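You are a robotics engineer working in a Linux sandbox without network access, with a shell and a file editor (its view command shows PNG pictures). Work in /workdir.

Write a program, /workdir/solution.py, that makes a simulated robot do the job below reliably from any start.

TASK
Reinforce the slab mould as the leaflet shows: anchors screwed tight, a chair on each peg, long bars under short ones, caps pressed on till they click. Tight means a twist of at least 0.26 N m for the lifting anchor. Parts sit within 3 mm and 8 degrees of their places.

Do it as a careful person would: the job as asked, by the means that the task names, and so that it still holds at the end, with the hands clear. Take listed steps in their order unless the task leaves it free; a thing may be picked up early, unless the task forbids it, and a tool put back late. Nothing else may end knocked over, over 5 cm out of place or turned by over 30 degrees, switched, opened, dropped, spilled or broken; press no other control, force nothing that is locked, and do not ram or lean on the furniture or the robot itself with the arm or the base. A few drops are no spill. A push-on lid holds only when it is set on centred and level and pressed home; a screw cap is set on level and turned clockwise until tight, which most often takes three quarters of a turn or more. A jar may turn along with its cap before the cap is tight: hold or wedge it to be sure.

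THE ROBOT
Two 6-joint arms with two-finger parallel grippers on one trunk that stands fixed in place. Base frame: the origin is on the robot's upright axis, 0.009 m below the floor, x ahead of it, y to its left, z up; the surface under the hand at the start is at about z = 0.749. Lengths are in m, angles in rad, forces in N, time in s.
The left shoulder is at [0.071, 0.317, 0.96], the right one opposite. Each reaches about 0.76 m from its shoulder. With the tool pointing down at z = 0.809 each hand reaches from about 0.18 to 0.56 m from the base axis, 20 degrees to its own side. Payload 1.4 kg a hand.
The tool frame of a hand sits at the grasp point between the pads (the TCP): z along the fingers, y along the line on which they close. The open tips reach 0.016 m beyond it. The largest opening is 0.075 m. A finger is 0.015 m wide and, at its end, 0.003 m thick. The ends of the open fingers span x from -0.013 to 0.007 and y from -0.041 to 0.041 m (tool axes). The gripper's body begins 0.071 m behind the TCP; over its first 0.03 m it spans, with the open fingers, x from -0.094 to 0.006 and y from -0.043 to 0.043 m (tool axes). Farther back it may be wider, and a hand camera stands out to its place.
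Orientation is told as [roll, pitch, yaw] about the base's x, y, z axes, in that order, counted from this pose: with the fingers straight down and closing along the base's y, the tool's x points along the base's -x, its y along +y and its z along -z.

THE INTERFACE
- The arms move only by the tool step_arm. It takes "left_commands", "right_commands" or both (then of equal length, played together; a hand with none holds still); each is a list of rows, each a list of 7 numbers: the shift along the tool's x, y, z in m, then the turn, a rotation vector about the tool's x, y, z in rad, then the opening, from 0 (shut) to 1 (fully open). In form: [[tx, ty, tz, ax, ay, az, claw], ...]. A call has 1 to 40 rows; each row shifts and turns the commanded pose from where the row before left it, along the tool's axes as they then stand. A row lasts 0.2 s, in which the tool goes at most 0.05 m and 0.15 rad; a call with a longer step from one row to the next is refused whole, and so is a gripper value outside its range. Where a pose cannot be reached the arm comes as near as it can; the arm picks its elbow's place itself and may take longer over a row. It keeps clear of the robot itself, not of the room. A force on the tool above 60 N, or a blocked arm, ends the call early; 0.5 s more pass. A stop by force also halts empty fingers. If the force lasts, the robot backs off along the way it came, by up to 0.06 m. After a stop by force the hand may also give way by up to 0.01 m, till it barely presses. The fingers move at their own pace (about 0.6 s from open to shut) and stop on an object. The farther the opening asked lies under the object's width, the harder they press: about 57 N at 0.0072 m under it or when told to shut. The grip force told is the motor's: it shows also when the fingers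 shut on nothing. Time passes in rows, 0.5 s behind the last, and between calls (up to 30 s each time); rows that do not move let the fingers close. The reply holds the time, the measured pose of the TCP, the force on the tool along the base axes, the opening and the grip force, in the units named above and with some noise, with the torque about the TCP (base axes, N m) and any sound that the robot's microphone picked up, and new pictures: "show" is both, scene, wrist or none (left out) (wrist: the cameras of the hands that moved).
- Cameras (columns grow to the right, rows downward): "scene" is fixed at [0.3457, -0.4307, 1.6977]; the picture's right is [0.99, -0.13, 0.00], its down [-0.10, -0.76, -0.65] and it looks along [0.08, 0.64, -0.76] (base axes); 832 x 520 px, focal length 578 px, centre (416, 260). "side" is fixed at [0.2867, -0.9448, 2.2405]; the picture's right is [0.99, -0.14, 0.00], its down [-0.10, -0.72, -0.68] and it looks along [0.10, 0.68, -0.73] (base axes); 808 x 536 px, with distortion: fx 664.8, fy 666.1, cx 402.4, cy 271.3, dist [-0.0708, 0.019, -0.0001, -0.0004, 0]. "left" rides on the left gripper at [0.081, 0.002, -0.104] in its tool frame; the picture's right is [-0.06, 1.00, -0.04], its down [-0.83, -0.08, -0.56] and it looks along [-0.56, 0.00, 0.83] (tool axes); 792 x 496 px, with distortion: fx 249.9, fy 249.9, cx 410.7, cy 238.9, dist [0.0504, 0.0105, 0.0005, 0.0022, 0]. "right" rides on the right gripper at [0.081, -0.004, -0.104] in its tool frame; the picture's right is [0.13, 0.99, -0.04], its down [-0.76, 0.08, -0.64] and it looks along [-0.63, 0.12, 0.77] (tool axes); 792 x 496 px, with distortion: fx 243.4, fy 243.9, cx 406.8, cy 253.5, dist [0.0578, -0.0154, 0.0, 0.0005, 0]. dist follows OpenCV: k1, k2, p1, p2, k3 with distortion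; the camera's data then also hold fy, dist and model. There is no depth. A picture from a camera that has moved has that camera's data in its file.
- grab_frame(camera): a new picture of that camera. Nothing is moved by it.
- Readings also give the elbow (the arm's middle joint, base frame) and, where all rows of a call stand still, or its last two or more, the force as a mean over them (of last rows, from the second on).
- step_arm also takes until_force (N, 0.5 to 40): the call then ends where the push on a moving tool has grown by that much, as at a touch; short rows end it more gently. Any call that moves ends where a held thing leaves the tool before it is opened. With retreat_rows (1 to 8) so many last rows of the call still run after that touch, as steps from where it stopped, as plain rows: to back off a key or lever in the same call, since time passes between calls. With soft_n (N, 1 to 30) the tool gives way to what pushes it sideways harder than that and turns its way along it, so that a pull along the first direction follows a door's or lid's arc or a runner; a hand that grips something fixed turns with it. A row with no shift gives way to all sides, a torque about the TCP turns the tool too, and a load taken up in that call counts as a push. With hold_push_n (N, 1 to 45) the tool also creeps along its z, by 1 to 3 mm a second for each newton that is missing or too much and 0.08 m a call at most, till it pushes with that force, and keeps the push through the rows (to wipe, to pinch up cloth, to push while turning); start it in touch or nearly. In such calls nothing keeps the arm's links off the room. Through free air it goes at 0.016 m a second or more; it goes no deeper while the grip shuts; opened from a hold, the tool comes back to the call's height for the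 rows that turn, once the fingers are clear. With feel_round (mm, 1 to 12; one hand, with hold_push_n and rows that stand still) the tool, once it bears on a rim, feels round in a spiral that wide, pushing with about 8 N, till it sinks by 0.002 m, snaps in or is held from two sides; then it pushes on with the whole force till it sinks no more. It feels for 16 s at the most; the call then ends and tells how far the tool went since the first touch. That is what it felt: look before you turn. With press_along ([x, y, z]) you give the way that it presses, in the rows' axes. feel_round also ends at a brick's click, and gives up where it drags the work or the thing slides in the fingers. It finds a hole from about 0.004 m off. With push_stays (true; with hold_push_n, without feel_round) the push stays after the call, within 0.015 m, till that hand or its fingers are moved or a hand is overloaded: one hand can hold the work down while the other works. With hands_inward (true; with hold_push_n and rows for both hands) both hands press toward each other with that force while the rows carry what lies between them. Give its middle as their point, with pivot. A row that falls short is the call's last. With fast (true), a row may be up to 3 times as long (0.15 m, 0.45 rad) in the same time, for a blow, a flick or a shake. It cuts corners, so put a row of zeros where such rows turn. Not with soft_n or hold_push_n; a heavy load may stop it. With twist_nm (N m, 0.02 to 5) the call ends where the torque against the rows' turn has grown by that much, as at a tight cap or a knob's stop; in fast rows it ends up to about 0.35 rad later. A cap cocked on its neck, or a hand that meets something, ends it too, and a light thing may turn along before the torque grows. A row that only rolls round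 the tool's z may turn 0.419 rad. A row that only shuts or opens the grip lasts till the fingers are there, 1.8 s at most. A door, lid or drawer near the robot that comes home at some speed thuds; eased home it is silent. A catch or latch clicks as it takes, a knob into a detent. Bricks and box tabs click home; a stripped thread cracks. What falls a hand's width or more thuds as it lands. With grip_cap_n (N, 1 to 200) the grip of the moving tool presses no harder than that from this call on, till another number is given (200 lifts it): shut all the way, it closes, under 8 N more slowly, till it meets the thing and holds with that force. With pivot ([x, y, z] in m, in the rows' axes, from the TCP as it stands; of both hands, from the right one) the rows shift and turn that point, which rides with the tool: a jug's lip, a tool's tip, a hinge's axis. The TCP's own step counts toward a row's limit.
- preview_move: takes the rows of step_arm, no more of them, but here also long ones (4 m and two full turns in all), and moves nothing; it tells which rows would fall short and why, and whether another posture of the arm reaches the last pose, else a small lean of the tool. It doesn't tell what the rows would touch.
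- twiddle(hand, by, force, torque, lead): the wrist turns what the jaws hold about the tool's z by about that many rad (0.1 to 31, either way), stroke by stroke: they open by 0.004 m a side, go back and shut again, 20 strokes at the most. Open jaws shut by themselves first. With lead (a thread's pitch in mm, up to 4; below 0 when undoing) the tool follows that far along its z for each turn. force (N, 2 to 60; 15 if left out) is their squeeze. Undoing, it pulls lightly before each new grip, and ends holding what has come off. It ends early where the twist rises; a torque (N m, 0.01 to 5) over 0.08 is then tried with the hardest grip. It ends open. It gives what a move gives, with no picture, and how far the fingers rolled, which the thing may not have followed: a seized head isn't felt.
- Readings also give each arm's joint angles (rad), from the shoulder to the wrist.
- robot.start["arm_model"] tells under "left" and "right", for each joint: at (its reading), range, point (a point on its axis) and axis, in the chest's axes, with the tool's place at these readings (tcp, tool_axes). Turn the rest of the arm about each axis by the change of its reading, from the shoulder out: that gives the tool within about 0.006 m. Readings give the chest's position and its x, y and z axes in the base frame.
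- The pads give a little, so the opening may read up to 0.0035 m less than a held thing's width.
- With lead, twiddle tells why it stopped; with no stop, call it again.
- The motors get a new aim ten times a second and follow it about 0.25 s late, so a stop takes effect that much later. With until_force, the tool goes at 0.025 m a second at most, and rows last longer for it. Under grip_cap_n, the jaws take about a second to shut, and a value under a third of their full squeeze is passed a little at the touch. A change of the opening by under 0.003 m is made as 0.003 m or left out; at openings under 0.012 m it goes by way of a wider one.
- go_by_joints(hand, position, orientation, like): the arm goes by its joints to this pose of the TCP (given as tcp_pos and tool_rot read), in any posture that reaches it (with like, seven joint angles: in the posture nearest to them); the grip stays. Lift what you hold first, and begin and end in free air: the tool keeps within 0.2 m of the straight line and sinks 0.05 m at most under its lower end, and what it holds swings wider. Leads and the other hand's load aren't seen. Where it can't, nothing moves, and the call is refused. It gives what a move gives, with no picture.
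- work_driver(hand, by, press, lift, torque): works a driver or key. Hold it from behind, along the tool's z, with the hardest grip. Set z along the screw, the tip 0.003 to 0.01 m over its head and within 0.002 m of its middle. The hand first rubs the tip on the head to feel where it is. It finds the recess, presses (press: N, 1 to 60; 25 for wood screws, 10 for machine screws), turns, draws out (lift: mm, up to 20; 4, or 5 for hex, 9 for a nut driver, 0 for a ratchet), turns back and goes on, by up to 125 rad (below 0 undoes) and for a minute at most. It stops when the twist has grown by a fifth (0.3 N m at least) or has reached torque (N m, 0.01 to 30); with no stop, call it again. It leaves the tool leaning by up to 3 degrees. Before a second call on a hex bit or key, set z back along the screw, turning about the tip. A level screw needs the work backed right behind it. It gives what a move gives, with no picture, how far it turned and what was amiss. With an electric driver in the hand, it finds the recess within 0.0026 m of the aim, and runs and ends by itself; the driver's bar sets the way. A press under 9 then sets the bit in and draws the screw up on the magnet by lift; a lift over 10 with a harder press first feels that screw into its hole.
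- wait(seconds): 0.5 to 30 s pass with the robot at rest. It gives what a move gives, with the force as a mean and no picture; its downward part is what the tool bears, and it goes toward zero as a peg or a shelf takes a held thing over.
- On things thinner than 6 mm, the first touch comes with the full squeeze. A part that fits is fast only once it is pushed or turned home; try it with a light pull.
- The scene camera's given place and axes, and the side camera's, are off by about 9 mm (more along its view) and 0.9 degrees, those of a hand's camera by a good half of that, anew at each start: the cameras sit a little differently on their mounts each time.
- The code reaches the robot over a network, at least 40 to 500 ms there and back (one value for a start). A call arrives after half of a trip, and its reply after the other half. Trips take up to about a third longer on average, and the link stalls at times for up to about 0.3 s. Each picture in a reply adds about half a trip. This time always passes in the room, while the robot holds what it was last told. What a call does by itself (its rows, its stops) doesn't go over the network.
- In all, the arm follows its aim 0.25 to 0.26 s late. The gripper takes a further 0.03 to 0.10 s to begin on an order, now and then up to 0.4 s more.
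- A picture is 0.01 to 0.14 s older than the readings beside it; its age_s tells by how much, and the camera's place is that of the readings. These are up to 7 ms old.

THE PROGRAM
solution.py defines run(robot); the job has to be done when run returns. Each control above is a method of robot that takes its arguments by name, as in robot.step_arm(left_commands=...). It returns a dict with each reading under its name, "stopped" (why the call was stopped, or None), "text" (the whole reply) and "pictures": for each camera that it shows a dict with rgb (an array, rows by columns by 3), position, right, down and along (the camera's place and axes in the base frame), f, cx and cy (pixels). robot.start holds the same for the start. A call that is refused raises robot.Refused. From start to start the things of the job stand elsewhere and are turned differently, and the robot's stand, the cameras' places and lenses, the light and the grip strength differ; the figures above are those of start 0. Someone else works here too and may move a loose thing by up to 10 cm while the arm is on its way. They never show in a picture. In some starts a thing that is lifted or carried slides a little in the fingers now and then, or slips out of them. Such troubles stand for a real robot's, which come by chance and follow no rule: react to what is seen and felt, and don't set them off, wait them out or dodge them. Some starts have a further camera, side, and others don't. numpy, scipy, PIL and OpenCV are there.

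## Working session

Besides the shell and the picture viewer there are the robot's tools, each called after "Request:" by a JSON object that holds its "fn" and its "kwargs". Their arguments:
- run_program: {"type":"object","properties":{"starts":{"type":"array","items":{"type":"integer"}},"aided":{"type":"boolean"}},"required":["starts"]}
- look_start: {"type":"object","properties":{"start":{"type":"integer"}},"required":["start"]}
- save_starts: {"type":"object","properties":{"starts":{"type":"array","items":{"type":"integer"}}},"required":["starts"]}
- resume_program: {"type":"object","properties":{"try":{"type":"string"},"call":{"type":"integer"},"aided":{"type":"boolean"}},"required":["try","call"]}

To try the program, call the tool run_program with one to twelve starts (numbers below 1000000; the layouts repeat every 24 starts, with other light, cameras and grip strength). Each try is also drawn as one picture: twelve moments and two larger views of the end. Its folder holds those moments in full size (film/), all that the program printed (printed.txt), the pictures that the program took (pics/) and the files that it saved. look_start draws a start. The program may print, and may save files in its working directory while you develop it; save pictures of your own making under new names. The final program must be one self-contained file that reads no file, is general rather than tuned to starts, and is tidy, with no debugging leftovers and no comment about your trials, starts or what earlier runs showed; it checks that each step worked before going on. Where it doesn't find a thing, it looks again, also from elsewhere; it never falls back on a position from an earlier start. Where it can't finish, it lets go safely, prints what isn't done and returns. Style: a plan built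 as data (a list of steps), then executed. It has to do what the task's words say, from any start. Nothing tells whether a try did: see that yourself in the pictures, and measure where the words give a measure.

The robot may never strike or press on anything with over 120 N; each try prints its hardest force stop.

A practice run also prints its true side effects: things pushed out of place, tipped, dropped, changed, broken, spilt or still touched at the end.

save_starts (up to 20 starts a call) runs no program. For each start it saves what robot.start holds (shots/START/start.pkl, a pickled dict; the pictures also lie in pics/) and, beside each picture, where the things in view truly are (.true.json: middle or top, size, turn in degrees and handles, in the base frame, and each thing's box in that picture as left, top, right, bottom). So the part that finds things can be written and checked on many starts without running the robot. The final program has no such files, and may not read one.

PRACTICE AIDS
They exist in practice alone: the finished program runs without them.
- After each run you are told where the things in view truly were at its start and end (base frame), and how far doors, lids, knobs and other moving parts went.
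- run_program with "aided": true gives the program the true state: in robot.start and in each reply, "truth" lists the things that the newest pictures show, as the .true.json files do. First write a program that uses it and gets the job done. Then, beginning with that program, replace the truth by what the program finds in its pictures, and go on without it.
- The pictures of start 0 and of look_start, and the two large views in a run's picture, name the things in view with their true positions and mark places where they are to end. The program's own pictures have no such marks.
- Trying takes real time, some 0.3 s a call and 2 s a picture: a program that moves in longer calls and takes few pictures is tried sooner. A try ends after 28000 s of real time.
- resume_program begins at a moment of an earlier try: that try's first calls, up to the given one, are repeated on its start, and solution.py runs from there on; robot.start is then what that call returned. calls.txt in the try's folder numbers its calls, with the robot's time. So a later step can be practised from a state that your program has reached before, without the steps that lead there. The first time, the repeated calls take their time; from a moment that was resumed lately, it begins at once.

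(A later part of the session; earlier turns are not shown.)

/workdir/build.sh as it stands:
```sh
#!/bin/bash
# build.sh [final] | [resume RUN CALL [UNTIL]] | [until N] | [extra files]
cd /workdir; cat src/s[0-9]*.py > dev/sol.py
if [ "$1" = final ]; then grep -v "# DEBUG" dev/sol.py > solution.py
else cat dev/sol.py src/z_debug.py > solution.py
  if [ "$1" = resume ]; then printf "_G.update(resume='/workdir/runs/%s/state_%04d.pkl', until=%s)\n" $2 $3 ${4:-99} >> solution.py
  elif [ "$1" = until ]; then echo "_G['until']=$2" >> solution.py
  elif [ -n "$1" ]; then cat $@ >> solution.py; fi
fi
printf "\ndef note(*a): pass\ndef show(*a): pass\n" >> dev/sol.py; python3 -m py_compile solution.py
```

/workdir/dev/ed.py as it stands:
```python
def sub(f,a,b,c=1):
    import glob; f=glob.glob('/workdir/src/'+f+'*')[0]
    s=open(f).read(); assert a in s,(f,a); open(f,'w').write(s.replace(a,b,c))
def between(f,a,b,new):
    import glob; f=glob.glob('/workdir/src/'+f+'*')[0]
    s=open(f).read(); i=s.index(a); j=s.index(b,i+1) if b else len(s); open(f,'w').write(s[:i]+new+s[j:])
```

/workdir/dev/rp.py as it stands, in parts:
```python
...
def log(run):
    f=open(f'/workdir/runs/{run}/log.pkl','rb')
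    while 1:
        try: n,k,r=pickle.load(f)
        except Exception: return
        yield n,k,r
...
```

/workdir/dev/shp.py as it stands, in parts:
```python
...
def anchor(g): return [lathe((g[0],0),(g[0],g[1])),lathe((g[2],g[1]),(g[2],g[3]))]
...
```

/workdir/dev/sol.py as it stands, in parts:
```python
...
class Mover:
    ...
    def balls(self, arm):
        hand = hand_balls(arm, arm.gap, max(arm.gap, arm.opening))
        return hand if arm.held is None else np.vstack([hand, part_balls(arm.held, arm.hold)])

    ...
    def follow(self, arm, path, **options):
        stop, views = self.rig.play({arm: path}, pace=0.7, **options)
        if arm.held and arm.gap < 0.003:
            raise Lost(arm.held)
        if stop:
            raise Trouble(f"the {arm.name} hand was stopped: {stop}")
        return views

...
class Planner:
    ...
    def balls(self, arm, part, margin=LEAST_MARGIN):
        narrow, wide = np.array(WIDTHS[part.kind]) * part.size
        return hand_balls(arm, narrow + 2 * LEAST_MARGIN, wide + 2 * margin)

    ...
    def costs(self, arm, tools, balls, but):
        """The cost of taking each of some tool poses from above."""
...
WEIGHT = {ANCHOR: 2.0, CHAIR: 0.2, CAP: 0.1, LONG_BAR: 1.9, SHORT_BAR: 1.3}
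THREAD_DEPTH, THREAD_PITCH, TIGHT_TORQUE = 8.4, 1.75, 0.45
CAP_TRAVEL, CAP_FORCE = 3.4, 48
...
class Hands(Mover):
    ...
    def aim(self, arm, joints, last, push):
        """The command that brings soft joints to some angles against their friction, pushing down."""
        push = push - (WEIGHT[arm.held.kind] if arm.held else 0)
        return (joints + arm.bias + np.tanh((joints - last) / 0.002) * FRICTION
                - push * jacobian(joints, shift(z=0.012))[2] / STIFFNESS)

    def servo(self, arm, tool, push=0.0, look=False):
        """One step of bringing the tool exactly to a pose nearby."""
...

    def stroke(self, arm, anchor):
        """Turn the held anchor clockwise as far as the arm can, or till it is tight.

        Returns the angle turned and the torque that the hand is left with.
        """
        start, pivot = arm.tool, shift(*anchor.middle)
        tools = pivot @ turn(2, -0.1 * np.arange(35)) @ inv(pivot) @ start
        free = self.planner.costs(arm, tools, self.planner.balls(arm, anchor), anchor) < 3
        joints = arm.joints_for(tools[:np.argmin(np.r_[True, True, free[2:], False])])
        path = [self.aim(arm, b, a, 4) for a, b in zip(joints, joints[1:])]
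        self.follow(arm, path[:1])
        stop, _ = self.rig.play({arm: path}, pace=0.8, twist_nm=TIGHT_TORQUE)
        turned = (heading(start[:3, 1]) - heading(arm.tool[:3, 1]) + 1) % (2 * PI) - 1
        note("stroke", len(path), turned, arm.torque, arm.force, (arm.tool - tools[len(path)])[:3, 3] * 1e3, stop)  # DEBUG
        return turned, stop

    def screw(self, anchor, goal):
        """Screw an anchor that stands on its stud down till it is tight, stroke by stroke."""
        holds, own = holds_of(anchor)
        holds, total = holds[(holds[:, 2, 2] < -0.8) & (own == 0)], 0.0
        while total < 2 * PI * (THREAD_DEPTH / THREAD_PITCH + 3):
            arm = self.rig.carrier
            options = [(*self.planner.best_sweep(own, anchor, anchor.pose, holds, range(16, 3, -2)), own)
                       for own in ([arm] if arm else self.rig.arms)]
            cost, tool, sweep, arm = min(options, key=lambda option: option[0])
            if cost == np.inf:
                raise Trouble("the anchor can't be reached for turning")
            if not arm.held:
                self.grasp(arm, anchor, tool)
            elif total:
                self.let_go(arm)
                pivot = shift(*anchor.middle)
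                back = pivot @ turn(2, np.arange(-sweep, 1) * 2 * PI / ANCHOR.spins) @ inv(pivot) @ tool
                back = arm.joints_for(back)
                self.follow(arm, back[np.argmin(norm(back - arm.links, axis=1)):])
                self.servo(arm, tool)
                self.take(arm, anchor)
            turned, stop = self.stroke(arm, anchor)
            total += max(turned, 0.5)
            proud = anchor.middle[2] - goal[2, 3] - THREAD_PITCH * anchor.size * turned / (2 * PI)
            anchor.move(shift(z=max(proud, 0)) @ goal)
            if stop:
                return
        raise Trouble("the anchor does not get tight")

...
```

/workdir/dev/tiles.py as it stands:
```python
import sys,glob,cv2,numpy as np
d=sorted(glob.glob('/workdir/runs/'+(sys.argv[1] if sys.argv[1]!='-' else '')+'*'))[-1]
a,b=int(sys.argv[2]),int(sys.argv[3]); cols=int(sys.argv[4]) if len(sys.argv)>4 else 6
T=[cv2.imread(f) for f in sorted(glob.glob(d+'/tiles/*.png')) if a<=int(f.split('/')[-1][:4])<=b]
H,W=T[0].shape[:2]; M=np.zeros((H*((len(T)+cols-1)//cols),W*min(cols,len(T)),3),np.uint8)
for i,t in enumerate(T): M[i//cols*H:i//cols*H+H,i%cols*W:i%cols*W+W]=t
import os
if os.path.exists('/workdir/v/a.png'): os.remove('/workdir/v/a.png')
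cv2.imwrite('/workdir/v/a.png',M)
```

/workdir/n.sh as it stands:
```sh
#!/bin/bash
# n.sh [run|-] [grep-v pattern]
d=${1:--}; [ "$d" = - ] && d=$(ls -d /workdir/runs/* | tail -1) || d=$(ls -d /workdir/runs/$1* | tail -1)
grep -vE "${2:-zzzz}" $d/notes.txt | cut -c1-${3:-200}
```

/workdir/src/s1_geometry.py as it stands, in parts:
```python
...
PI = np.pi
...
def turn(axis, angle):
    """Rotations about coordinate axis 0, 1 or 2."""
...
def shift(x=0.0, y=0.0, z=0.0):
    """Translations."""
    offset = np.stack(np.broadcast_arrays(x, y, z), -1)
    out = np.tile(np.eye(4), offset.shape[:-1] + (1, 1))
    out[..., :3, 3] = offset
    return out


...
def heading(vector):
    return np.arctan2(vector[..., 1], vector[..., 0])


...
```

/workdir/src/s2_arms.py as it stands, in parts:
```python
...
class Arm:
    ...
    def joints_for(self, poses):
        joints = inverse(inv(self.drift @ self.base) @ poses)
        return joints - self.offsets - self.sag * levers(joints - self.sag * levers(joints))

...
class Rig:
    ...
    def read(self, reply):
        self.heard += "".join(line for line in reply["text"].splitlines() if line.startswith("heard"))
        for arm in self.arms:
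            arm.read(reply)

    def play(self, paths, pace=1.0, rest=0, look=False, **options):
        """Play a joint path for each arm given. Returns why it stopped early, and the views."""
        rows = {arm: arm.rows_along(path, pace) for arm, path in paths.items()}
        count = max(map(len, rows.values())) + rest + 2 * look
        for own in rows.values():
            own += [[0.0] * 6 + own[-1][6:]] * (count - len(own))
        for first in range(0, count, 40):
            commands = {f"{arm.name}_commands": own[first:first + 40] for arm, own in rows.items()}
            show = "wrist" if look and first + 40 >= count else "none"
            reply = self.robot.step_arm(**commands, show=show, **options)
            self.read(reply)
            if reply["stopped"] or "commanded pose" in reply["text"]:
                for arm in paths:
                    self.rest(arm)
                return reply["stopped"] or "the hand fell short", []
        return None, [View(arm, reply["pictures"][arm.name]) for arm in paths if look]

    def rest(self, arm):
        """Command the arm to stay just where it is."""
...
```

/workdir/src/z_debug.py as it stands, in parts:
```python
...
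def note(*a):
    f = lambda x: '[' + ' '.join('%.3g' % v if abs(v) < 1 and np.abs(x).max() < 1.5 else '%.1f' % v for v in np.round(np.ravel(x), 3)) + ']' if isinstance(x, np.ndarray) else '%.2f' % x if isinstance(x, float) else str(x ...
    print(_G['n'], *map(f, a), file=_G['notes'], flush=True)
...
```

```bash
cd /workdir; ./n.sh | head -150
```

```text
34 STEP 0 anchor at 0, -55 mm cpu 0.25
34 LEG right 2.97 False [0.529 -0.32 0.748] [0.42 -0.021 0.783]
36 sight anchor 0.72 225 [-0.98 1.1 0.086 -0 0 0.061]
37 servo 0.00 [-0.5 -1.3 1.8 -6.4 -0.7 -1.7] [-1.5 0.6 1.1]
38 servo 0.00 [0.3 -1.4 1.5 -7.0 -3.2 -2.0] [0.1 -0.6 1.3]
39 servo 0.00 [-4.3 0.8 -3.4 5.3 20.3 0.1] [-4.4 0.2 1.1]
40 servo 0.00 [1.6 -0.4 1.6 -0.1 -6.2 2.1] [-3.7 1.2 1.2]
41 servo 0.00 [0.9 -0.2 1.8 1.0 -2.4 2.1] [-0.2 0.4 0.6]
42 take 25.50
43 servo 0.00 [-1.9 0.6 -7.7 2.9 8.6 -0.6] [1.2 0.0 -3.7]
44 servo 0.00 [3.6 -0.8 4.4 -0.9 -12.1 -0.2] [-1.7 -0.5 -0.9]
45 TEXT step_arm stopped in row 1 (right hand): the held thing left the tool; the commanded pose is now the measured one
46 TROUBLE the anchor is not where it was
49 search [] [('anchor', 0.73), ('anchor', 0.68), ('anchor', 0.51)]
49 LEG right 2.97 False [0.53 -0.32 0.748] [0.309 0.037 0.783]
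50 sight anchor 0.76 224 [0.6 0.3 -0.0 -0.0 0.0 -6.6]
51 servo 0.00 [-0.3 -2.1 0.8 -9.0 1.5 -0.6] [-0.5 -0.7 0.4]
52 servo 0.00 [0.1 -1.0 0.9 -3.8 -1.0 1.4] [-0.4 0.6 1.0]
53 servo 0.00 [0.404 -0.571 0.44 -0.862 0.338 1.3] [0.1 -0.6 2.0]
54 servo 0.00 [-0.7 -0.2 0.1 -0.8 0.3 1.8] [-0.4 0.5 0.4]
55 servo 0.00 [1.6 -0.6 2.1 -2.5 -7.2 -5.3] [0.5 -0.4 1.1]
56 take 25.31
57 servo 0.00 [-4.2 1.0 -8.1 4.5 16.2 0.0] [-3.8 2.3 -3.3]
58 servo 0.00 [-0.194 0.012 -1.5 1.3 -0.499 -0.169] [5.0 -2.1 -3.6]
59 servo 0.00 [-1.2 0.2 -4.2 3.0 5.0 -1.3] [0.2 -0.8 -3.9]
59 hold 26.30 0.09 0.78 108 [-0.6 -0.3 -2.4 -2.8 87.1 -2.5]
60 hold 26.30 0.88 0.88 126 [0.105 -0.122 -0.173 -1.1 0.189 -0.83]
61 servo 0.00 [1.0 -1.2 0.4 -4.4 -6.0 0.2] [0.6 -0.3 -0.4]
62 servo 0.00 [0.7 -1.6 -0.6 -4.7 -5.6 -0.3] [1.5 -0.5 -1.0]
63 servo 0.00 [0.7 -0.1 0.1 -2.0 -2.5 0.4] [-1.0 -0.3 -0.7]
63 hold 26.30 0.77 0.77 126 [-0.04 -0.046 0.002 -0.442 0.544 -0.329]
64 servo 1 [-0.0 0.2 2.7 3.4 2.2 -0.5] [-2.8 -1.7 1.7]
67 servo 0.00 [-2.2 -1.5 -3.8 -7.8 11.5 -0.1] [0.4 0.9 -2.2]
68 servo 0.00 [-0.3 -0.1 -0.6 -1.6 2.2 0.1] [0.7 0.5 -1.0]
69 servo 0.00 [-0.571 -0.174 0.51 -0.902 0.407 1.3] [0.2 0.8 -1.3]
69 sight anchor 0.78 120 [0.421 -0.917 -0.1 -0 -0 -0]
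69 LEG right 1.18 True [0.309 0.036 0.783] [0.393 -0.067 0.783]
70 sight anchor 0.90 160 [0.276 -0.845 0.031 -0 -0 0]
71 servo 0.00 [1.1 0.1 -0.6 -4.3 4.8 -6.1] [5.1 4.0 0.2]
72 servo 0.00 [0.4 -0.2 2.3 2.0 -4.6 3.0] [-1.2 -2.3 1.6]
73 servo 0.00 [0.1 -0.5 -0.9 -2.8 1.4 0.3] [0.7 0.5 0.5]
74 servo 0.00 [0.4 -0.3 1.6 0.2 -1.4 0.3] [0.5 0.7 1.5]
75 servo 0.00 [0.518 -0.122 -0.412 -1.1 0.356 0.231] [2.2 2.3 1.1]
76 take 33.78
77 servo 0.00 [-2.9 -3.1 -8.2 -14.3 13.2 -1.7] [-0.6 -2.3 -4.1]
78 servo 0.00 [0.6 1.0 0.7 4.2 -3.9 1.6] [-1.4 -2.5 -3.2]
79 servo 0.00 [-0.4 0.2 -0.8 -1.9 1.8 1.5] [0.1 -1.3 -4.0]
79 hold 35.10 0.55 0.84 155 [-0.7 0.6 -2.6 -13.7 -18.1 0.0]
80 register 0.57 651 [-0.49 -0.197 -0.713 0.512 0.651 0.303]
80 hold 35.10 0.97 0.97 153 [0.1 0.0 -0.1 -8.2 -4.5 -0.1]
81 servo 0.00 [0.3 1.4 0.4 5.0 0.2 -2.2] [0.3 -0.2 -2.0]
82 servo 0.00 [0.7 1.1 0.6 6.4 -3.7 0.5] [-1.0 0 -1.1]
83 servo 0.00 [-0.838 -0.683 0.198 0.004 1.3 0.438] [1.0 0.2 -1.6]
83 register 0.60 562 [0.3 0.4 -0.7 0.6 4.8 2.4]
83 hold 35.10 0.89 0.89 152 [-0.0 0.1 0.0 -5.3 -0.4 -0.1]
84 servo 0.00 [0.4 -0.5 -0.8 -1.9 0.7 1.3] [1.5 0.1 -2.3]
85 servo 0.00 [-0.2 -1.0 -0.8 -4.3 3.3 0.3] [0.1 0.2 -2.2]
86 servo 0.00 [0.1 -0.7 -0.6 -3.5 2.4 0.3] [0.9 0.3 -3.2]
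87 servo 0.00 [0.0 -0.7 -0.6 -3.4 2.4 -0.5] [-1.0 -0.7 -2.8]
88 servo 0.00 [-0.2 -0.4 -0.7 -3.3 2.3 0.3] [-0.2 -0.6 -3.1]
89 servo 0.50 [-0.2 0.6 1.0 5.8 -0.1 1.3] [1.7 0.6 0.4]
90 servo 3 [-0.3 0.4 -1.6 2.8 1.9 -0.4] [-0.6 -1.3 0]
90 seat [-0.4 0.6 -3.6]
92 stroke 33 3.30 [-0.25 0.08 0.07] [4.4 2.5 1.0] [-0.7 2.9 -1.0] None
97 servo 0.00 [-0.8 -0.6 -2.8 -8.2 8.4 -3.1] [2.3 0.6 -0.8]
98 take 34.06
100 stroke 33 3.29 [-0.29 0.28 0.11] [4.6 3.4 1.8] [-1.0 3.3 -1.5] None
105 servo 0.00 [-0.6 -1.0 -3.0 -6.0 6.8 -5.2] [2.9 2.3 -0.1]
106 take 33.78
108 stroke 33 3.30 [-0.31 0.27 0.09] [6.8 4.2 0.2] [-1.2 3.2 -1.1] None
113 servo 0.00 [-1.4 -0.5 -2.5 -5.9 6.8 -5.2] [5.2 4.4 -1.5]
114 take 33.78
116 stroke 33 3.30 [-0.07 0.22 0.1] [2.5 1.3 0.3] [-1.1 3.5 -1.6] None
121 servo 0.00 [-1.8 -1.9 -3.2 -5.3 4.8 -10.2] [-0.1 0.7 -1.5]
122 take 34.06
124 stroke 33 3.29 [-0.13 0.38 0.11] [6.3 4.1 -0.3] [-1.5 3.3 -1.3] None
129 servo 0.00 [-1.2 -1.5 -2.7 -2.9 7.6 -10.3] [5.5 2.8 -0.8]
130 take 33.78
132 stroke 33 3.30 [-0.23 0.51 0.08] [3.0 1.8 1.3] [-1.0 2.4 -1.6] None
137 servo 0.00 [-0.9 -0.9 -2.1 -0.7 3.1 -12.5] [1.5 1.5 -0.5]
138 take 34.06
140 stroke 33 3.28 [-0.34 0.86 0.28] [6.7 3.7 1.1] [-1.3 3.3 -1.3] None
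145 servo 0.00 [-1.8 -1.1 -1.2 -2.4 6.4 -7.4] [1.7 1.7 -0.9]
146 take 33.78
148 TEXT step_arm stopped in row 5 (right hand): the torque grew by the amount asked; the commanded pose is now the measured one
149 stroke 33 0.18 [0.06 -0.33 0.03] [-1.7 1.3 1.8] [-0.205 -0.814 -0.524] stopped in row 5 (right hand): the torque grew by the amount asked; the commanded pose is now the measured one
152 servo 0.00 [-1.3 -1.1 -4.0 -7.3 8.6 -0.0] [3.0 2.5 -1.5]
153 servo 0.00 [-0.592 -0.444 -0.905 -0.506 0.6 -0.266] [1.3 2.7 -2.1]
154 servo 0.00 [0.06 0.265 -0.753 1.2 -1.4 -0.061] [0 0.1 -1.2]
154 register 0.63 530 [1.1 -0.3 0.3 1.6 -1.4 -2.8]
156 register 0.73 513 [-0.3 -1.1 -0.7 0.7 2.5 -2.1]
157 register 0.54 516 [0.8 -0.8 -1.2 2.9 2.8 -2.2]
157 SITS anchor 0.79 589 [0.207 -0.118 -1.5] [-6.9 2.2 -0.0]
157 STEP 1 anchor at 0, 55 mm cpu 9.32
157 LEG right 4.06 False [0.249 -0.517 0.748] [0.447 0.029 0.783]
159 sight anchor 0.81 189 [0.1 -2.2 0.0 0.0 0.0 -16.4]
160 servo 0.00 [-1.2 1.3 -1.6 1.2 0.7 1.8] [-3.2 0.6 0.8]
161 servo 0.00 [1.4 -0.6 0.6 0.6 0.2 2.1] [0.4 0.8 1.9]
162 servo 0.00 [-0.5 0.2 -0.1 1.5 2.3 1.4] [-0.1 0.7 1.0]
163 servo 0.00 [-0.5 0.4 0.2 1.8 2.6 1.4] [0.1 -0.3 3.4]
164 servo 0.00 [-0.3 0.7 -0.0 3.3 1.6 1.6] [0.8 -0.2 1.9]
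165 take 34.26
166 servo 0.00 [-1.4 1.1 -0.7 1.0 -0.9 -2.7] [0.7 -0.3 -5.6]
167 servo 0.00 [-0.2 -0.4 0.1 -1.2 -2.6 -3.1] [1.1 0.0 -6.2]
168 servo 0.00 [-0.102 0.309 0.621 -0.239 1.2 -1.3] [0.1 -0.8 -4.8]
168 hold 35.60 0.80 0.80 106 [-0.4 0.4 -0.3 -4.1 14.0 -5.9]
170 hold 35.60 0.83 0.85 101 [0.8 0.0 -1.3 -6.1 8.0 -8.7]
171 servo 0.00 [-0.6 -1.4 -1.3 7.6 17.7 -1.8] [0.3 0.7 -0.3]
172 servo 0.00 [-0.6 -1.2 -1.3 3.7 4.1 -1.0] [0.3 -0.6 -1.5]
173 servo 0.00 [-0.6 -1.5 -1.9 -2.9 8.0 -0.2] [-1.6 -4.2 -1.7]
173 hold 35.60 0.90 0.90 101 [-0.0 0.1 0.1 -4.1 -1.0 -5.6]
174 servo 1 [1.3 1.9 2.9 15.8 -7.5 0.5] [0.6 2.5 -0.3]
177 servo 0.00 [-0.9 -1.4 -5.0 -5.8 3.4 1.0] [2.5 6.4 -2.1]
178 servo 0.00 [-0.2 0.4 0.9 5.6 -3.4 2.4] [0.2 1.1 -1.3]
179 servo 0.00 [-0.6 -1.0 -1.1 -8.4 5.5 -1.5] [0.3 -1.0 -0.6]
179 sight anchor 0.90 126 [1.5 2.0 0.1 0.0 -0.0 -0.0]
179 LEG left 1.18 True [0.448 0.031 0.783] [0.385 0.047 0.783]
181 sight anchor 0.70 170 [0.48 0.737 -0.121 -0 0 -0]
182 servo 0.00 [-4.5 -0.3 -3.8 -1.1 3.3 -10.8] [-1.3 0.3 0.4]
183 servo 0.00 [-4.0 -0.4 -2.8 3.1 8.4 -10.5] [1.7 -2.0 2.1]
184 servo 0.00 [-4.3 0.9 -3.6 3.7 7.8 -3.9] [-1.0 -0.7 0.7]
185 servo 0.00 [-2.9 1.2 -3.2 8.1 10.0 -3.0] [-2.4 1.2 0.8]
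186 servo 0.00 [-4.2 2.4 -4.9 10.9 13.3 -2.7] [0.1 -0.7 1.5]
187 take 34.06
188 servo 0.00 [-3.5 3.9 -8.3 16.2 12.4 1.3] [4.1 -3.7 -3.8]
189 servo 0.00 [-6.5 6.2 -10.9 22.4 21.0 0.2] [0.3 -0.5 -4.0]
190 servo 0.00 [-6.6 5.8 -8.4 18.5 24.1 -0.4] [1.1 0.3 -4.1]
190 hold 35.40 0.96 0.96 169 [-0.4 0.3 0.5 -6.3 -22.9 0.0]
191 register 0.66 733 [0.607 -0.048 -0.682 0.148 1.2 -0.223]
191 hold 35.40 0.92 0.92 169 [0.002 -0.002 0.141 -1.4 -0.918 -0.021]
192 servo 0.00 [-5.3 1.5 -8.0 16.5 12.2 -21.6] [4.0 -3.0 -2.3]
193 servo 0.00 [-1.5 -0.3 0.6 -0.4 -6.3 -9.0] [1.9 -2.5 -1.5]
194 servo 0.00 [-1.6 0.6 -2.5 4.1 0.9 -7.7] [-0.5 -0.3 -0.9]
194 register 0.84 539 [-0.4 0.2 -0.3 2.9 1.1 -1.2]
194 hold 35.40 0.97 0.97 169 [-0.0 -0.0 0.0 -1.7 1.2 -0.0]
195 servo 0.00 [-0.7 0.8 -0.6 -0.3 2.0 -3.1] [-1.8 0.4 -1.0]
196 servo 0.00 [-1.3 1.1 -0.4 1.7 4.9 1.5] [1.8 -0.1 -2.8]
197 servo 0.00 [-0.403 0.506 -0.481 -0.58 1.1 1.5] [-0.5 0.4 -1.9]
198 servo 0.00 [-0.6 0.6 -0.1 0.1 2.3 1.5] [-1.8 -0.1 -1.1]
199 servo 0.00 [-0.739 0.412 -0.585 0.127 -0.454 0.79] [2.6 -0.2 -2.6]
200 servo 0.50 [-0.4 -0.3 0.4 -1.7 2.6 0.8] [2.0 -1.8 2.4]
201 servo 3 [-0.7 0.1 -1.0 1.0 3.7 0.8] [-0.1 0.1 2.4]
201 seat [-0.9 0.2 -3.0]
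203 stroke 32 3.20 [0.14 0.28 0.03] [3.5 -3.7 3.1] [1.0 1.7 -1.2] None
208 servo 0.00 [-8.8 2.7 -9.5 17.1 24.5 -22.3] [-2.4 0.6 -0.7]
209 take 34.26
211 stroke 32 3.20 [-0.15 0.12 0.01] [3.5 -2.6 2.5] [0.8 2.3 -1.9] None
216 servo 0.00 [-8.7 3.5 -8.6 14.6 20.9 -20.5] [-0.6 -0.1 -1.0]
217 take 34.06
219 stroke 32 3.19 [-0.14 0.07 0.1] [3.5 -3.7 2.0] [1.0 3.5 -1.5] None
```

```bash
cd /workdir; ./n.sh | tail -n +151; for d in runs/0[012]*; do echo $d $(stat -c %y $d/film.png | cut -c12-19) $(stat -c %y $d/solution.py | cut -c12-19) $(tail -1 $d/calls.txt); done | tail -42; python3 dev/tiles.py - 0 999 8
```

```text
224 servo 0.00 [-8.6 3.1 -8.7 13.9 21.9 -24.5] [1.0 -0.8 -1.8]
225 take 34.06
227 stroke 32 3.19 [-0.17 0.17 0.05] [3.9 -2.6 0.5] [-0.0 1.8 -1.3] None
232 servo 0.00 [-9.1 2.4 -8.5 12.2 16.8 -23.6] [-1.1 0.2 -0.9]
233 take 33.78
235 stroke 32 3.19 [-0.27 -0.01 0.11] [0.4 0.1 4.3] [0.4 2.3 -1.9] None
240 servo 0.00 [-8.5 2.2 -7.9 9.3 14.5 -24.8] [2.9 -2.4 -1.4]
241 take 33.78
243 stroke 32 3.20 [-0.14 0.17 0.06] [2.4 -1.1 2.6] [0.5 2.5 -1.8] None
248 servo 0.00 [-10.1 3.8 -10.0 10.6 17.8 -20.6] [2.7 -1.2 -2.5]
249 take 34.06
251 stroke 32 3.19 [0.01 0.19 0.05] [4.4 -3.1 3.0] [1.0 3.3 -1.8] None
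256 servo 0.00 [-8.9 4.0 -8.8 10.8 10.6 -22.9] [0.1 -0.5 -0.2]
257 take 34.06
259 TEXT step_arm stopped in row 11 (left hand): the torque grew by the amount asked; the commanded pose is now the measured one
260 stroke 32 0.98 [-0.21 0.04 -0.03] [1.0 0.3 0.3] [-10.6 3.7 -0.6] stopped in row 11 (left hand): the torque grew by the amount asked; the commanded pose is now the measured one
263 servo 0.00 [-2.7 1.7 -5.2 9.0 11.8 0.1] [0.5 -1.1 -2.1]
264 servo 0.00 [0.3 -0.5 0.4 2.5 3.0 0.1] [4.6 -3.9 -1.0]
265 servo 0.00 [-1.3 -0.1 -1.7 3.3 4.2 -0.1] [0.4 -0.7 -1.4]
265 register 0.60 894 [0.569 -0.44 -0.017 -1.3 1.2 0.338]
266 register 0.56 713 [0.129 -0.406 -0.134 -0.054 -0.261 -0.106]
268 register 0.50 520 [0.888 0.653 0.306 0.089 0.263 -0.01]
268 SITS anchor 0.80 559 [0.21 -0.167 -0.921] [-2.1 -3.9 0.0]
268 STEP 2 chair at 60, 0 mm cpu 12.60
268 LEG right 1.24 True [0.434 -0.512 0.756] [0.451 -0.005 0.778]
269 sight chair 0.95 225 [-0.795 0.04 -0.006 -0 0 -0.806]
270 servo 0.00 [0.6 -1.9 -2.8 0.5 9.7 12.9] [-1.6 0.3 0.7]
271 servo 0.00 [0.6 -1.4 -2.1 -1.6 5.2 8.7] [3.2 -2.9 -1.2]
272 servo 0.00 [0.0 -0.5 1.5 -5.1 -2.9 -0.5] [-3.0 0.7 1.9]
273 servo 0.00 [-0.3 -0.1 0.0 -1.2 3.8 -0.4] [0.4 -0.2 0.2]
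274 servo 0.00 [0.0 -0.2 0.9 -2.1 2.2 -0.5] [-0.4 -0.2 1.8]
275 take 30.99
276 servo 0.00 [-3.9 2.3 -7.9 9.2 15.1 0.2] [0.7 0.4 -2.5]
277 servo 0.00 [-0.472 0.742 -1.4 -0.139 -1.2 1.1] [-3.2 1.5 -1.4]
278 servo 0.00 [0.36 0.054 -1.3 0.567 -0.162 -1.3] [-0.2 -1.0 -2.0]
278 hold 32.20 0.95 0.95 193 [-1.4 -0.1 -0.9 1.3 -7.1 4.4]
280 register 0.58 886 [0.8 -1.0 -0.3 2.5 7.5 -0.8]
280 hold 32.20 0.98 0.98 77 [-0.1 -0.0 -0.0 -1.1 2.5 2.5]
281 servo 0.00 [-3.6 -3.3 -4.5 -8.0 5.9 -0.4] [-0.3 -1.2 1.3]
282 servo 0.00 [-1.8 -0.4 0.3 0.1 5.9 1.6] [-4.9 -2.9 0.7]
283 servo 0.00 [-2.2 -0.8 -4.2 0.7 5.3 2.7] [0.1 0.5 0.7]
283 register 0.57 657 [-0.2 -0.7 -0.9 0.5 -3.2 -0.0]
283 hold 32.20 0.96 0.96 144 [-0.0 0.0 -0.1 0.3 3.9 -0.9]
284 servo 0.00 [-4.4 -2.9 -1.8 -7.0 7.8 3.5] [-3.4 -2.4 0.4]
285 servo 0.00 [-4.0 -2.5 -3.7 -12.5 15.0 3.5] [-2.0 -2.1 -0.4]
286 servo 0.00 [-2.0 -1.3 -4.2 -6.1 6.1 3.1] [-1.0 -2.1 -0.6]
287 servo 0.00 [-4.0 -2.9 -3.3 -12.1 13.3 3.0] [-3.6 -2.7 -1.5]
288 servo 0.00 [-2.4 -1.7 -3.2 -6.9 6.9 -0.9] [-1.1 -2.2 -0.3]
289 servo 0.50 [-1.3 -0.8 -1.0 -1.0 1.8 4.5] [1.1 0.9 0.9]
290 servo 3 [-1.0 -0.7 -0.1 -2.2 2.4 2.1] [-1.2 -1.2 4.0]
290 seat [-1.1 -0.7 -2.1]
293 servo 0.00 [-2.9 -2.4 -8.4 -9.0 11.0 3.2] [4.2 3.5 -1.5]
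294 servo 0.00 [-3.4 -2.7 -3.8 -4.9 6.0 3.2] [5.4 3.5 -1.7]
295 servo 0.00 [-3.4 -2.5 -3.7 -4.4 6.7 4.2] [0.7 1.1 -1.9]
295 register 0.54 763 [0.5 0.5 -0.2 3.2 1.6 0.7]
297 register 0.58 494 [0.0 -0.1 -0.4 -2.2 0.5 -2.0]
298 register 0.56 703 [-0.148 -0.271 -0.718 0.848 0.735 -0.279]
298 SITS chair 0.86 739 [-0.889 0.008 -0.261] [-4.7 -3.2 11.4]
298 STEP 3 chair at 60, -110 mm cpu 13.72
298 CRASH [('_do2', 1815)] Trouble('debug end')
runs/012_start10 00:00:00 09:58:39 132 268.3 s step_arm
runs/013_start10 00:00:00 10:02:38 161 322.3 s step_arm
runs/014_start10 00:00:00 10:07:26 237 476.8 s step_arm
runs/015_start10 00:00:00 10:11:22 277 487.5 s step_arm
runs/016_start10 00:00:00 10:15:12 301 516.2 s step_arm
runs/017_start10 00:00:00 10:19:19 322 540.0 s step_arm
runs/018_start10 00:00:00 10:21:11 356 581.0 s step_arm
runs/019_start10 00:00:00 10:24:02 304 524.0 s step_arm
runs/020_start240 00:00:00 10:32:10 9 34.5 s step_arm
runs/020_start244 00:00:00 10:32:11 9 35.8 s step_arm
runs/020_start251 00:00:00 10:32:52 9 36.0 s step_arm
runs/020_start255 00:00:00 10:32:11 9 36.2 s step_arm
runs/020_start258 00:00:00 10:32:15 9 34.6 s step_arm
runs/020_start262 00:00:00 10:32:50 9 35.5 s step_arm
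runs/021_start240 00:00:00 10:46:01 35 198.7 s step_arm
runs/021_start244 00:00:00 10:46:01 31 194.8 s step_arm
runs/022_start241 00:00:00 10:50:14 116 182.4 s step_arm
runs/023_start241 00:00:00 10:52:50 11 12.1 s step_arm
runs/024_start241 00:00:00 10:54:59 136 348.0 s step_arm
runs/024_start242 00:00:00 10:54:49 134 319.4 s step_arm
runs/024_start243 00:00:00 10:54:40 131 284.4 s step_arm
runs/024_start245 00:00:00 10:55:47 135 314.9 s step_arm
runs/024_start246 00:00:00 10:54:40 135 334.8 s step_arm
runs/024_start247 00:00:00 10:56:00 132 296.5 s step_arm
runs/024_start248 00:00:00 10:55:31 134 363.9 s step_arm
runs/024_start249 00:00:00 10:55:42 131 316.6 s step_arm
runs/024_start250 00:00:00 10:55:16 132 307.2 s step_arm
runs/024_start251 00:00:00 10:55:04 132 318.3 s step_arm
runs/024_start252 00:00:00 10:54:40 130 305.9 s step_arm
runs/025_start253 00:00:00 11:23:03 34 178.9 s step_arm
runs/025_start254 00:00:00 11:23:00 34 191.6 s step_arm
runs/025_start255 00:00:00 11:23:48 40 237.5 s step_arm
runs/025_start256 00:00:00 11:23:24 34 192.4 s step_arm
runs/025_start257 00:00:00 11:23:31 34 208.1 s step_arm
runs/025_start258 00:00:00 11:22:50 37 223.5 s step_arm
runs/025_start259 00:00:00 11:24:10 33 205.1 s step_arm
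runs/025_start260 00:00:00 11:23:46 35 212.6 s step_arm
runs/025_start261 00:00:00 11:23:43 36 208.8 s step_arm
runs/025_start262 00:00:00 11:22:42 36 201.7 s step_arm
runs/025_start263 00:00:00 11:24:27 35 219.6 s step_arm
runs/026_start245 00:00:00 11:55:04 45 227.0 s go_by_joints
runs/027_start245 00:00:00 11:59:40 298 857.5 s step_arm
```

View /workdir/v/a.png

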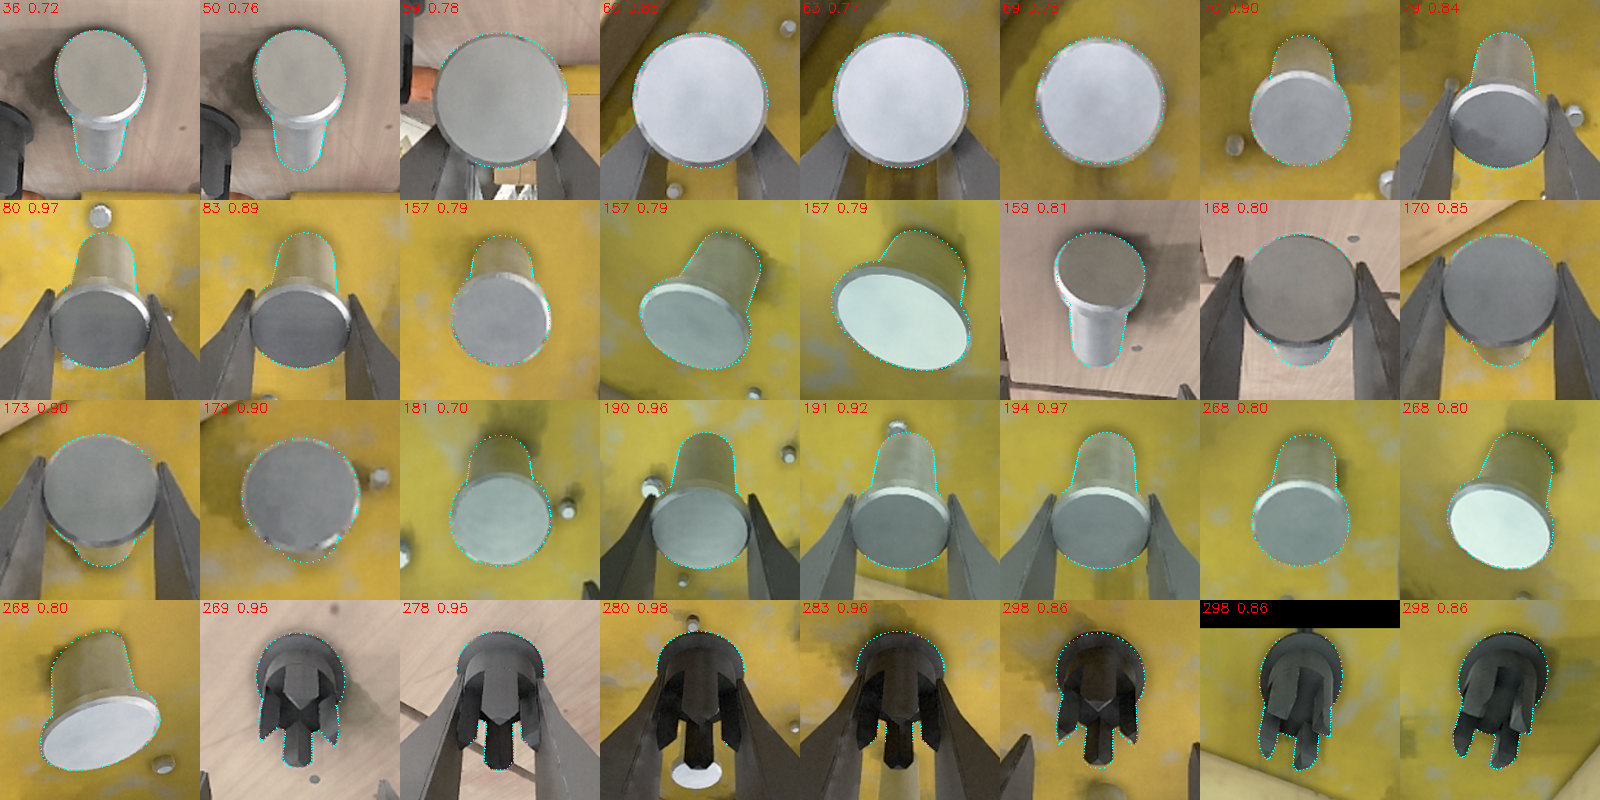

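```bash
cd /workdir/dev; python3 - <<'E'
from rp import *
for i,(n,k,r) in enumerate(log('027_start245')):
    i+=34
    if i in (44,45,46,47,139,140,147,148,149,258,259,260): print(i,n,*[(r[h+'_tcp_pos'],r[h+'_tool_rot'],r[h+'_wrist_torque']) for h in ('left','right')])
E
```

```text
44 step_arm ([0.2226, 0.5041, 1.0323], [0.014, -0.14, 0.885], [0.03, 0.02, -0.02]) ([0.5471, -0.3185, 0.7915], [-0.1, -0.775, 1.618], [-0.07, -0.05, -0.01])
45 step_arm ([0.2226, 0.5041, 1.0323], [0.014, -0.14, 0.885], [0.02, 0.01, 0.0]) ([0.5464, -0.3174, 0.797], [-0.098, -0.775, 1.618], [-0.04, -0.04, 0.02])
46 go_by_joints ([0.2228, 0.5041, 1.0321], [0.016, -0.141, 0.883], [0.04, 0.02, -0.02]) ([0.5463, -0.3184, 0.7954], [-0.096, -0.773, 1.616], [-0.03, -0.03, -0.05])
47 step_arm ([0.2228, 0.5041, 1.0321], [0.016, -0.141, 0.883], [-0.01, 0.01, 0.0]) ([0.6327, -0.3768, 0.8793], [-0.573, -0.049, 0.939], [0.09, 0.07, 0.06])
139 step_arm ([0.2227, 0.5042, 1.0321], [0.016, -0.141, 0.883], [0.0, 0.0, 0.0]) ([0.4044, -0.0544, 0.8226], [-0.042, -0.052, 1.754], [-0.37, 0.45, 0.03])
140 step_arm ([0.2228, 0.5041, 1.0321], [0.016, -0.141, 0.883], [0.01, 0.0, 0.0]) ([0.4059, -0.0551, 0.8254], [0.049, 0.042, -1.448], [-0.34, 0.86, 0.28])
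147 step_arm ([0.2228, 0.5041, 1.0321], [0.016, -0.141, 0.883], [0.03, 0.01, 0.01]) ([0.404, -0.0555, 0.8206], [-0.039, -0.045, 1.766], [0.14, -0.12, 0.35])
148 step_arm ([0.2228, 0.5041, 1.0321], [0.016, -0.141, 0.883], [-0.02, 0.03, -0.02]) ([0.4052, -0.0557, 0.8208], [-0.03, -0.033, 1.65], [0.04, -0.53, -0.06])
149 go_by_joints ([0.2228, 0.5041, 1.0321], [0.016, -0.141, 0.883], [0.0, -0.01, -0.01]) ([0.4047, -0.0556, 0.8207], [-0.03, -0.031, 1.648], [0.06, -0.33, 0.03])
258 step_arm ([0.3905, 0.042, 0.8139], [-0.037, -0.049, 0.373], [0.61, 0.34, 0.06]) ([0.222, -0.5049, 1.0313], [-0.009, -0.138, -0.89], [-0.01, -0.01, 0.05])
259 step_arm ([0.3899, 0.0453, 0.8146], [-0.003, -0.054, -0.513], [-0.16, 0.0, -0.09]) ([0.2222, -0.505, 1.0311], [-0.011, -0.138, -0.888], [0.02, 0.01, -0.01])
260 go_by_joints ([0.3897, 0.0452, 0.8146], [-0.004, -0.054, -0.515], [-0.21, 0.04, -0.03]) ([0.2222, -0.505, 1.0311], [-0.011, -0.138, -0.888], [0.01, 0.01, 0.0])
```

```bash
cd /workdir/dev && python3 - <<'E'
from ed import *
sub('s2','''                for arm in paths:
                    self.rest(arm)''','''                for arm in self.arms:
                    self.rest(arm)''')
between('s8b','    def stroke','    def screw','''    def stroke(self, arm, anchor):
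        """Turn the held anchor clockwise as far as the arm can. Returns the angle, and whether it is tight."""
        start, pivot, step = arm.tool, shift(*anchor.middle), 0.05
        tools = pivot @ turn(2, -step * np.arange(70)) @ inv(pivot) @ start
        free = self.planner.costs(arm, tools, self.planner.balls(arm, anchor), anchor) < 3
        tools = tools[:np.argmin(np.r_[[True] * 3, free[3:], False])]
        joints = arm.joints_for(tools[::2])
        path = [self.aim(arm, b, a, 3) for a, b in zip(joints, joints[1:])]

        def turned():
            return (heading(start[:3, 1]) - heading(arm.tool[:3, 1]) + 1) % (2 * PI) - 1

        stop, _ = self.rig.play({arm: path}, twist_nm=0.7 * TIGHT_TORQUE)
        for tool in tools[max(int(turned() / step), 0) + 1:][:12] if stop else []:
            self.servo(arm, tool, push=2)
            note("twist", turned(), arm.torque)  # DEBUG
            if arm.torque[2] > TIGHT_TORQUE:
                break
        note("stroke", len(path), turned(), arm.torque, arm.force, (arm.tool - tools[-1])[:3, 3] * 1e3, bool(stop))  # DEBUG
        return turned(), arm.torque[2] > TIGHT_TORQUE

''')
sub('s8b','turned, stop = self.stroke','turned, tight = self.stroke'); sub('s8b','''            if stop:
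                return
''','''            if tight:
                return
''')
sub('s8b','8.4, 1.75, 0.45','7.5, 1.75, 0.5')
E
cd ..; ./build.sh
```

```text
(no output)
```

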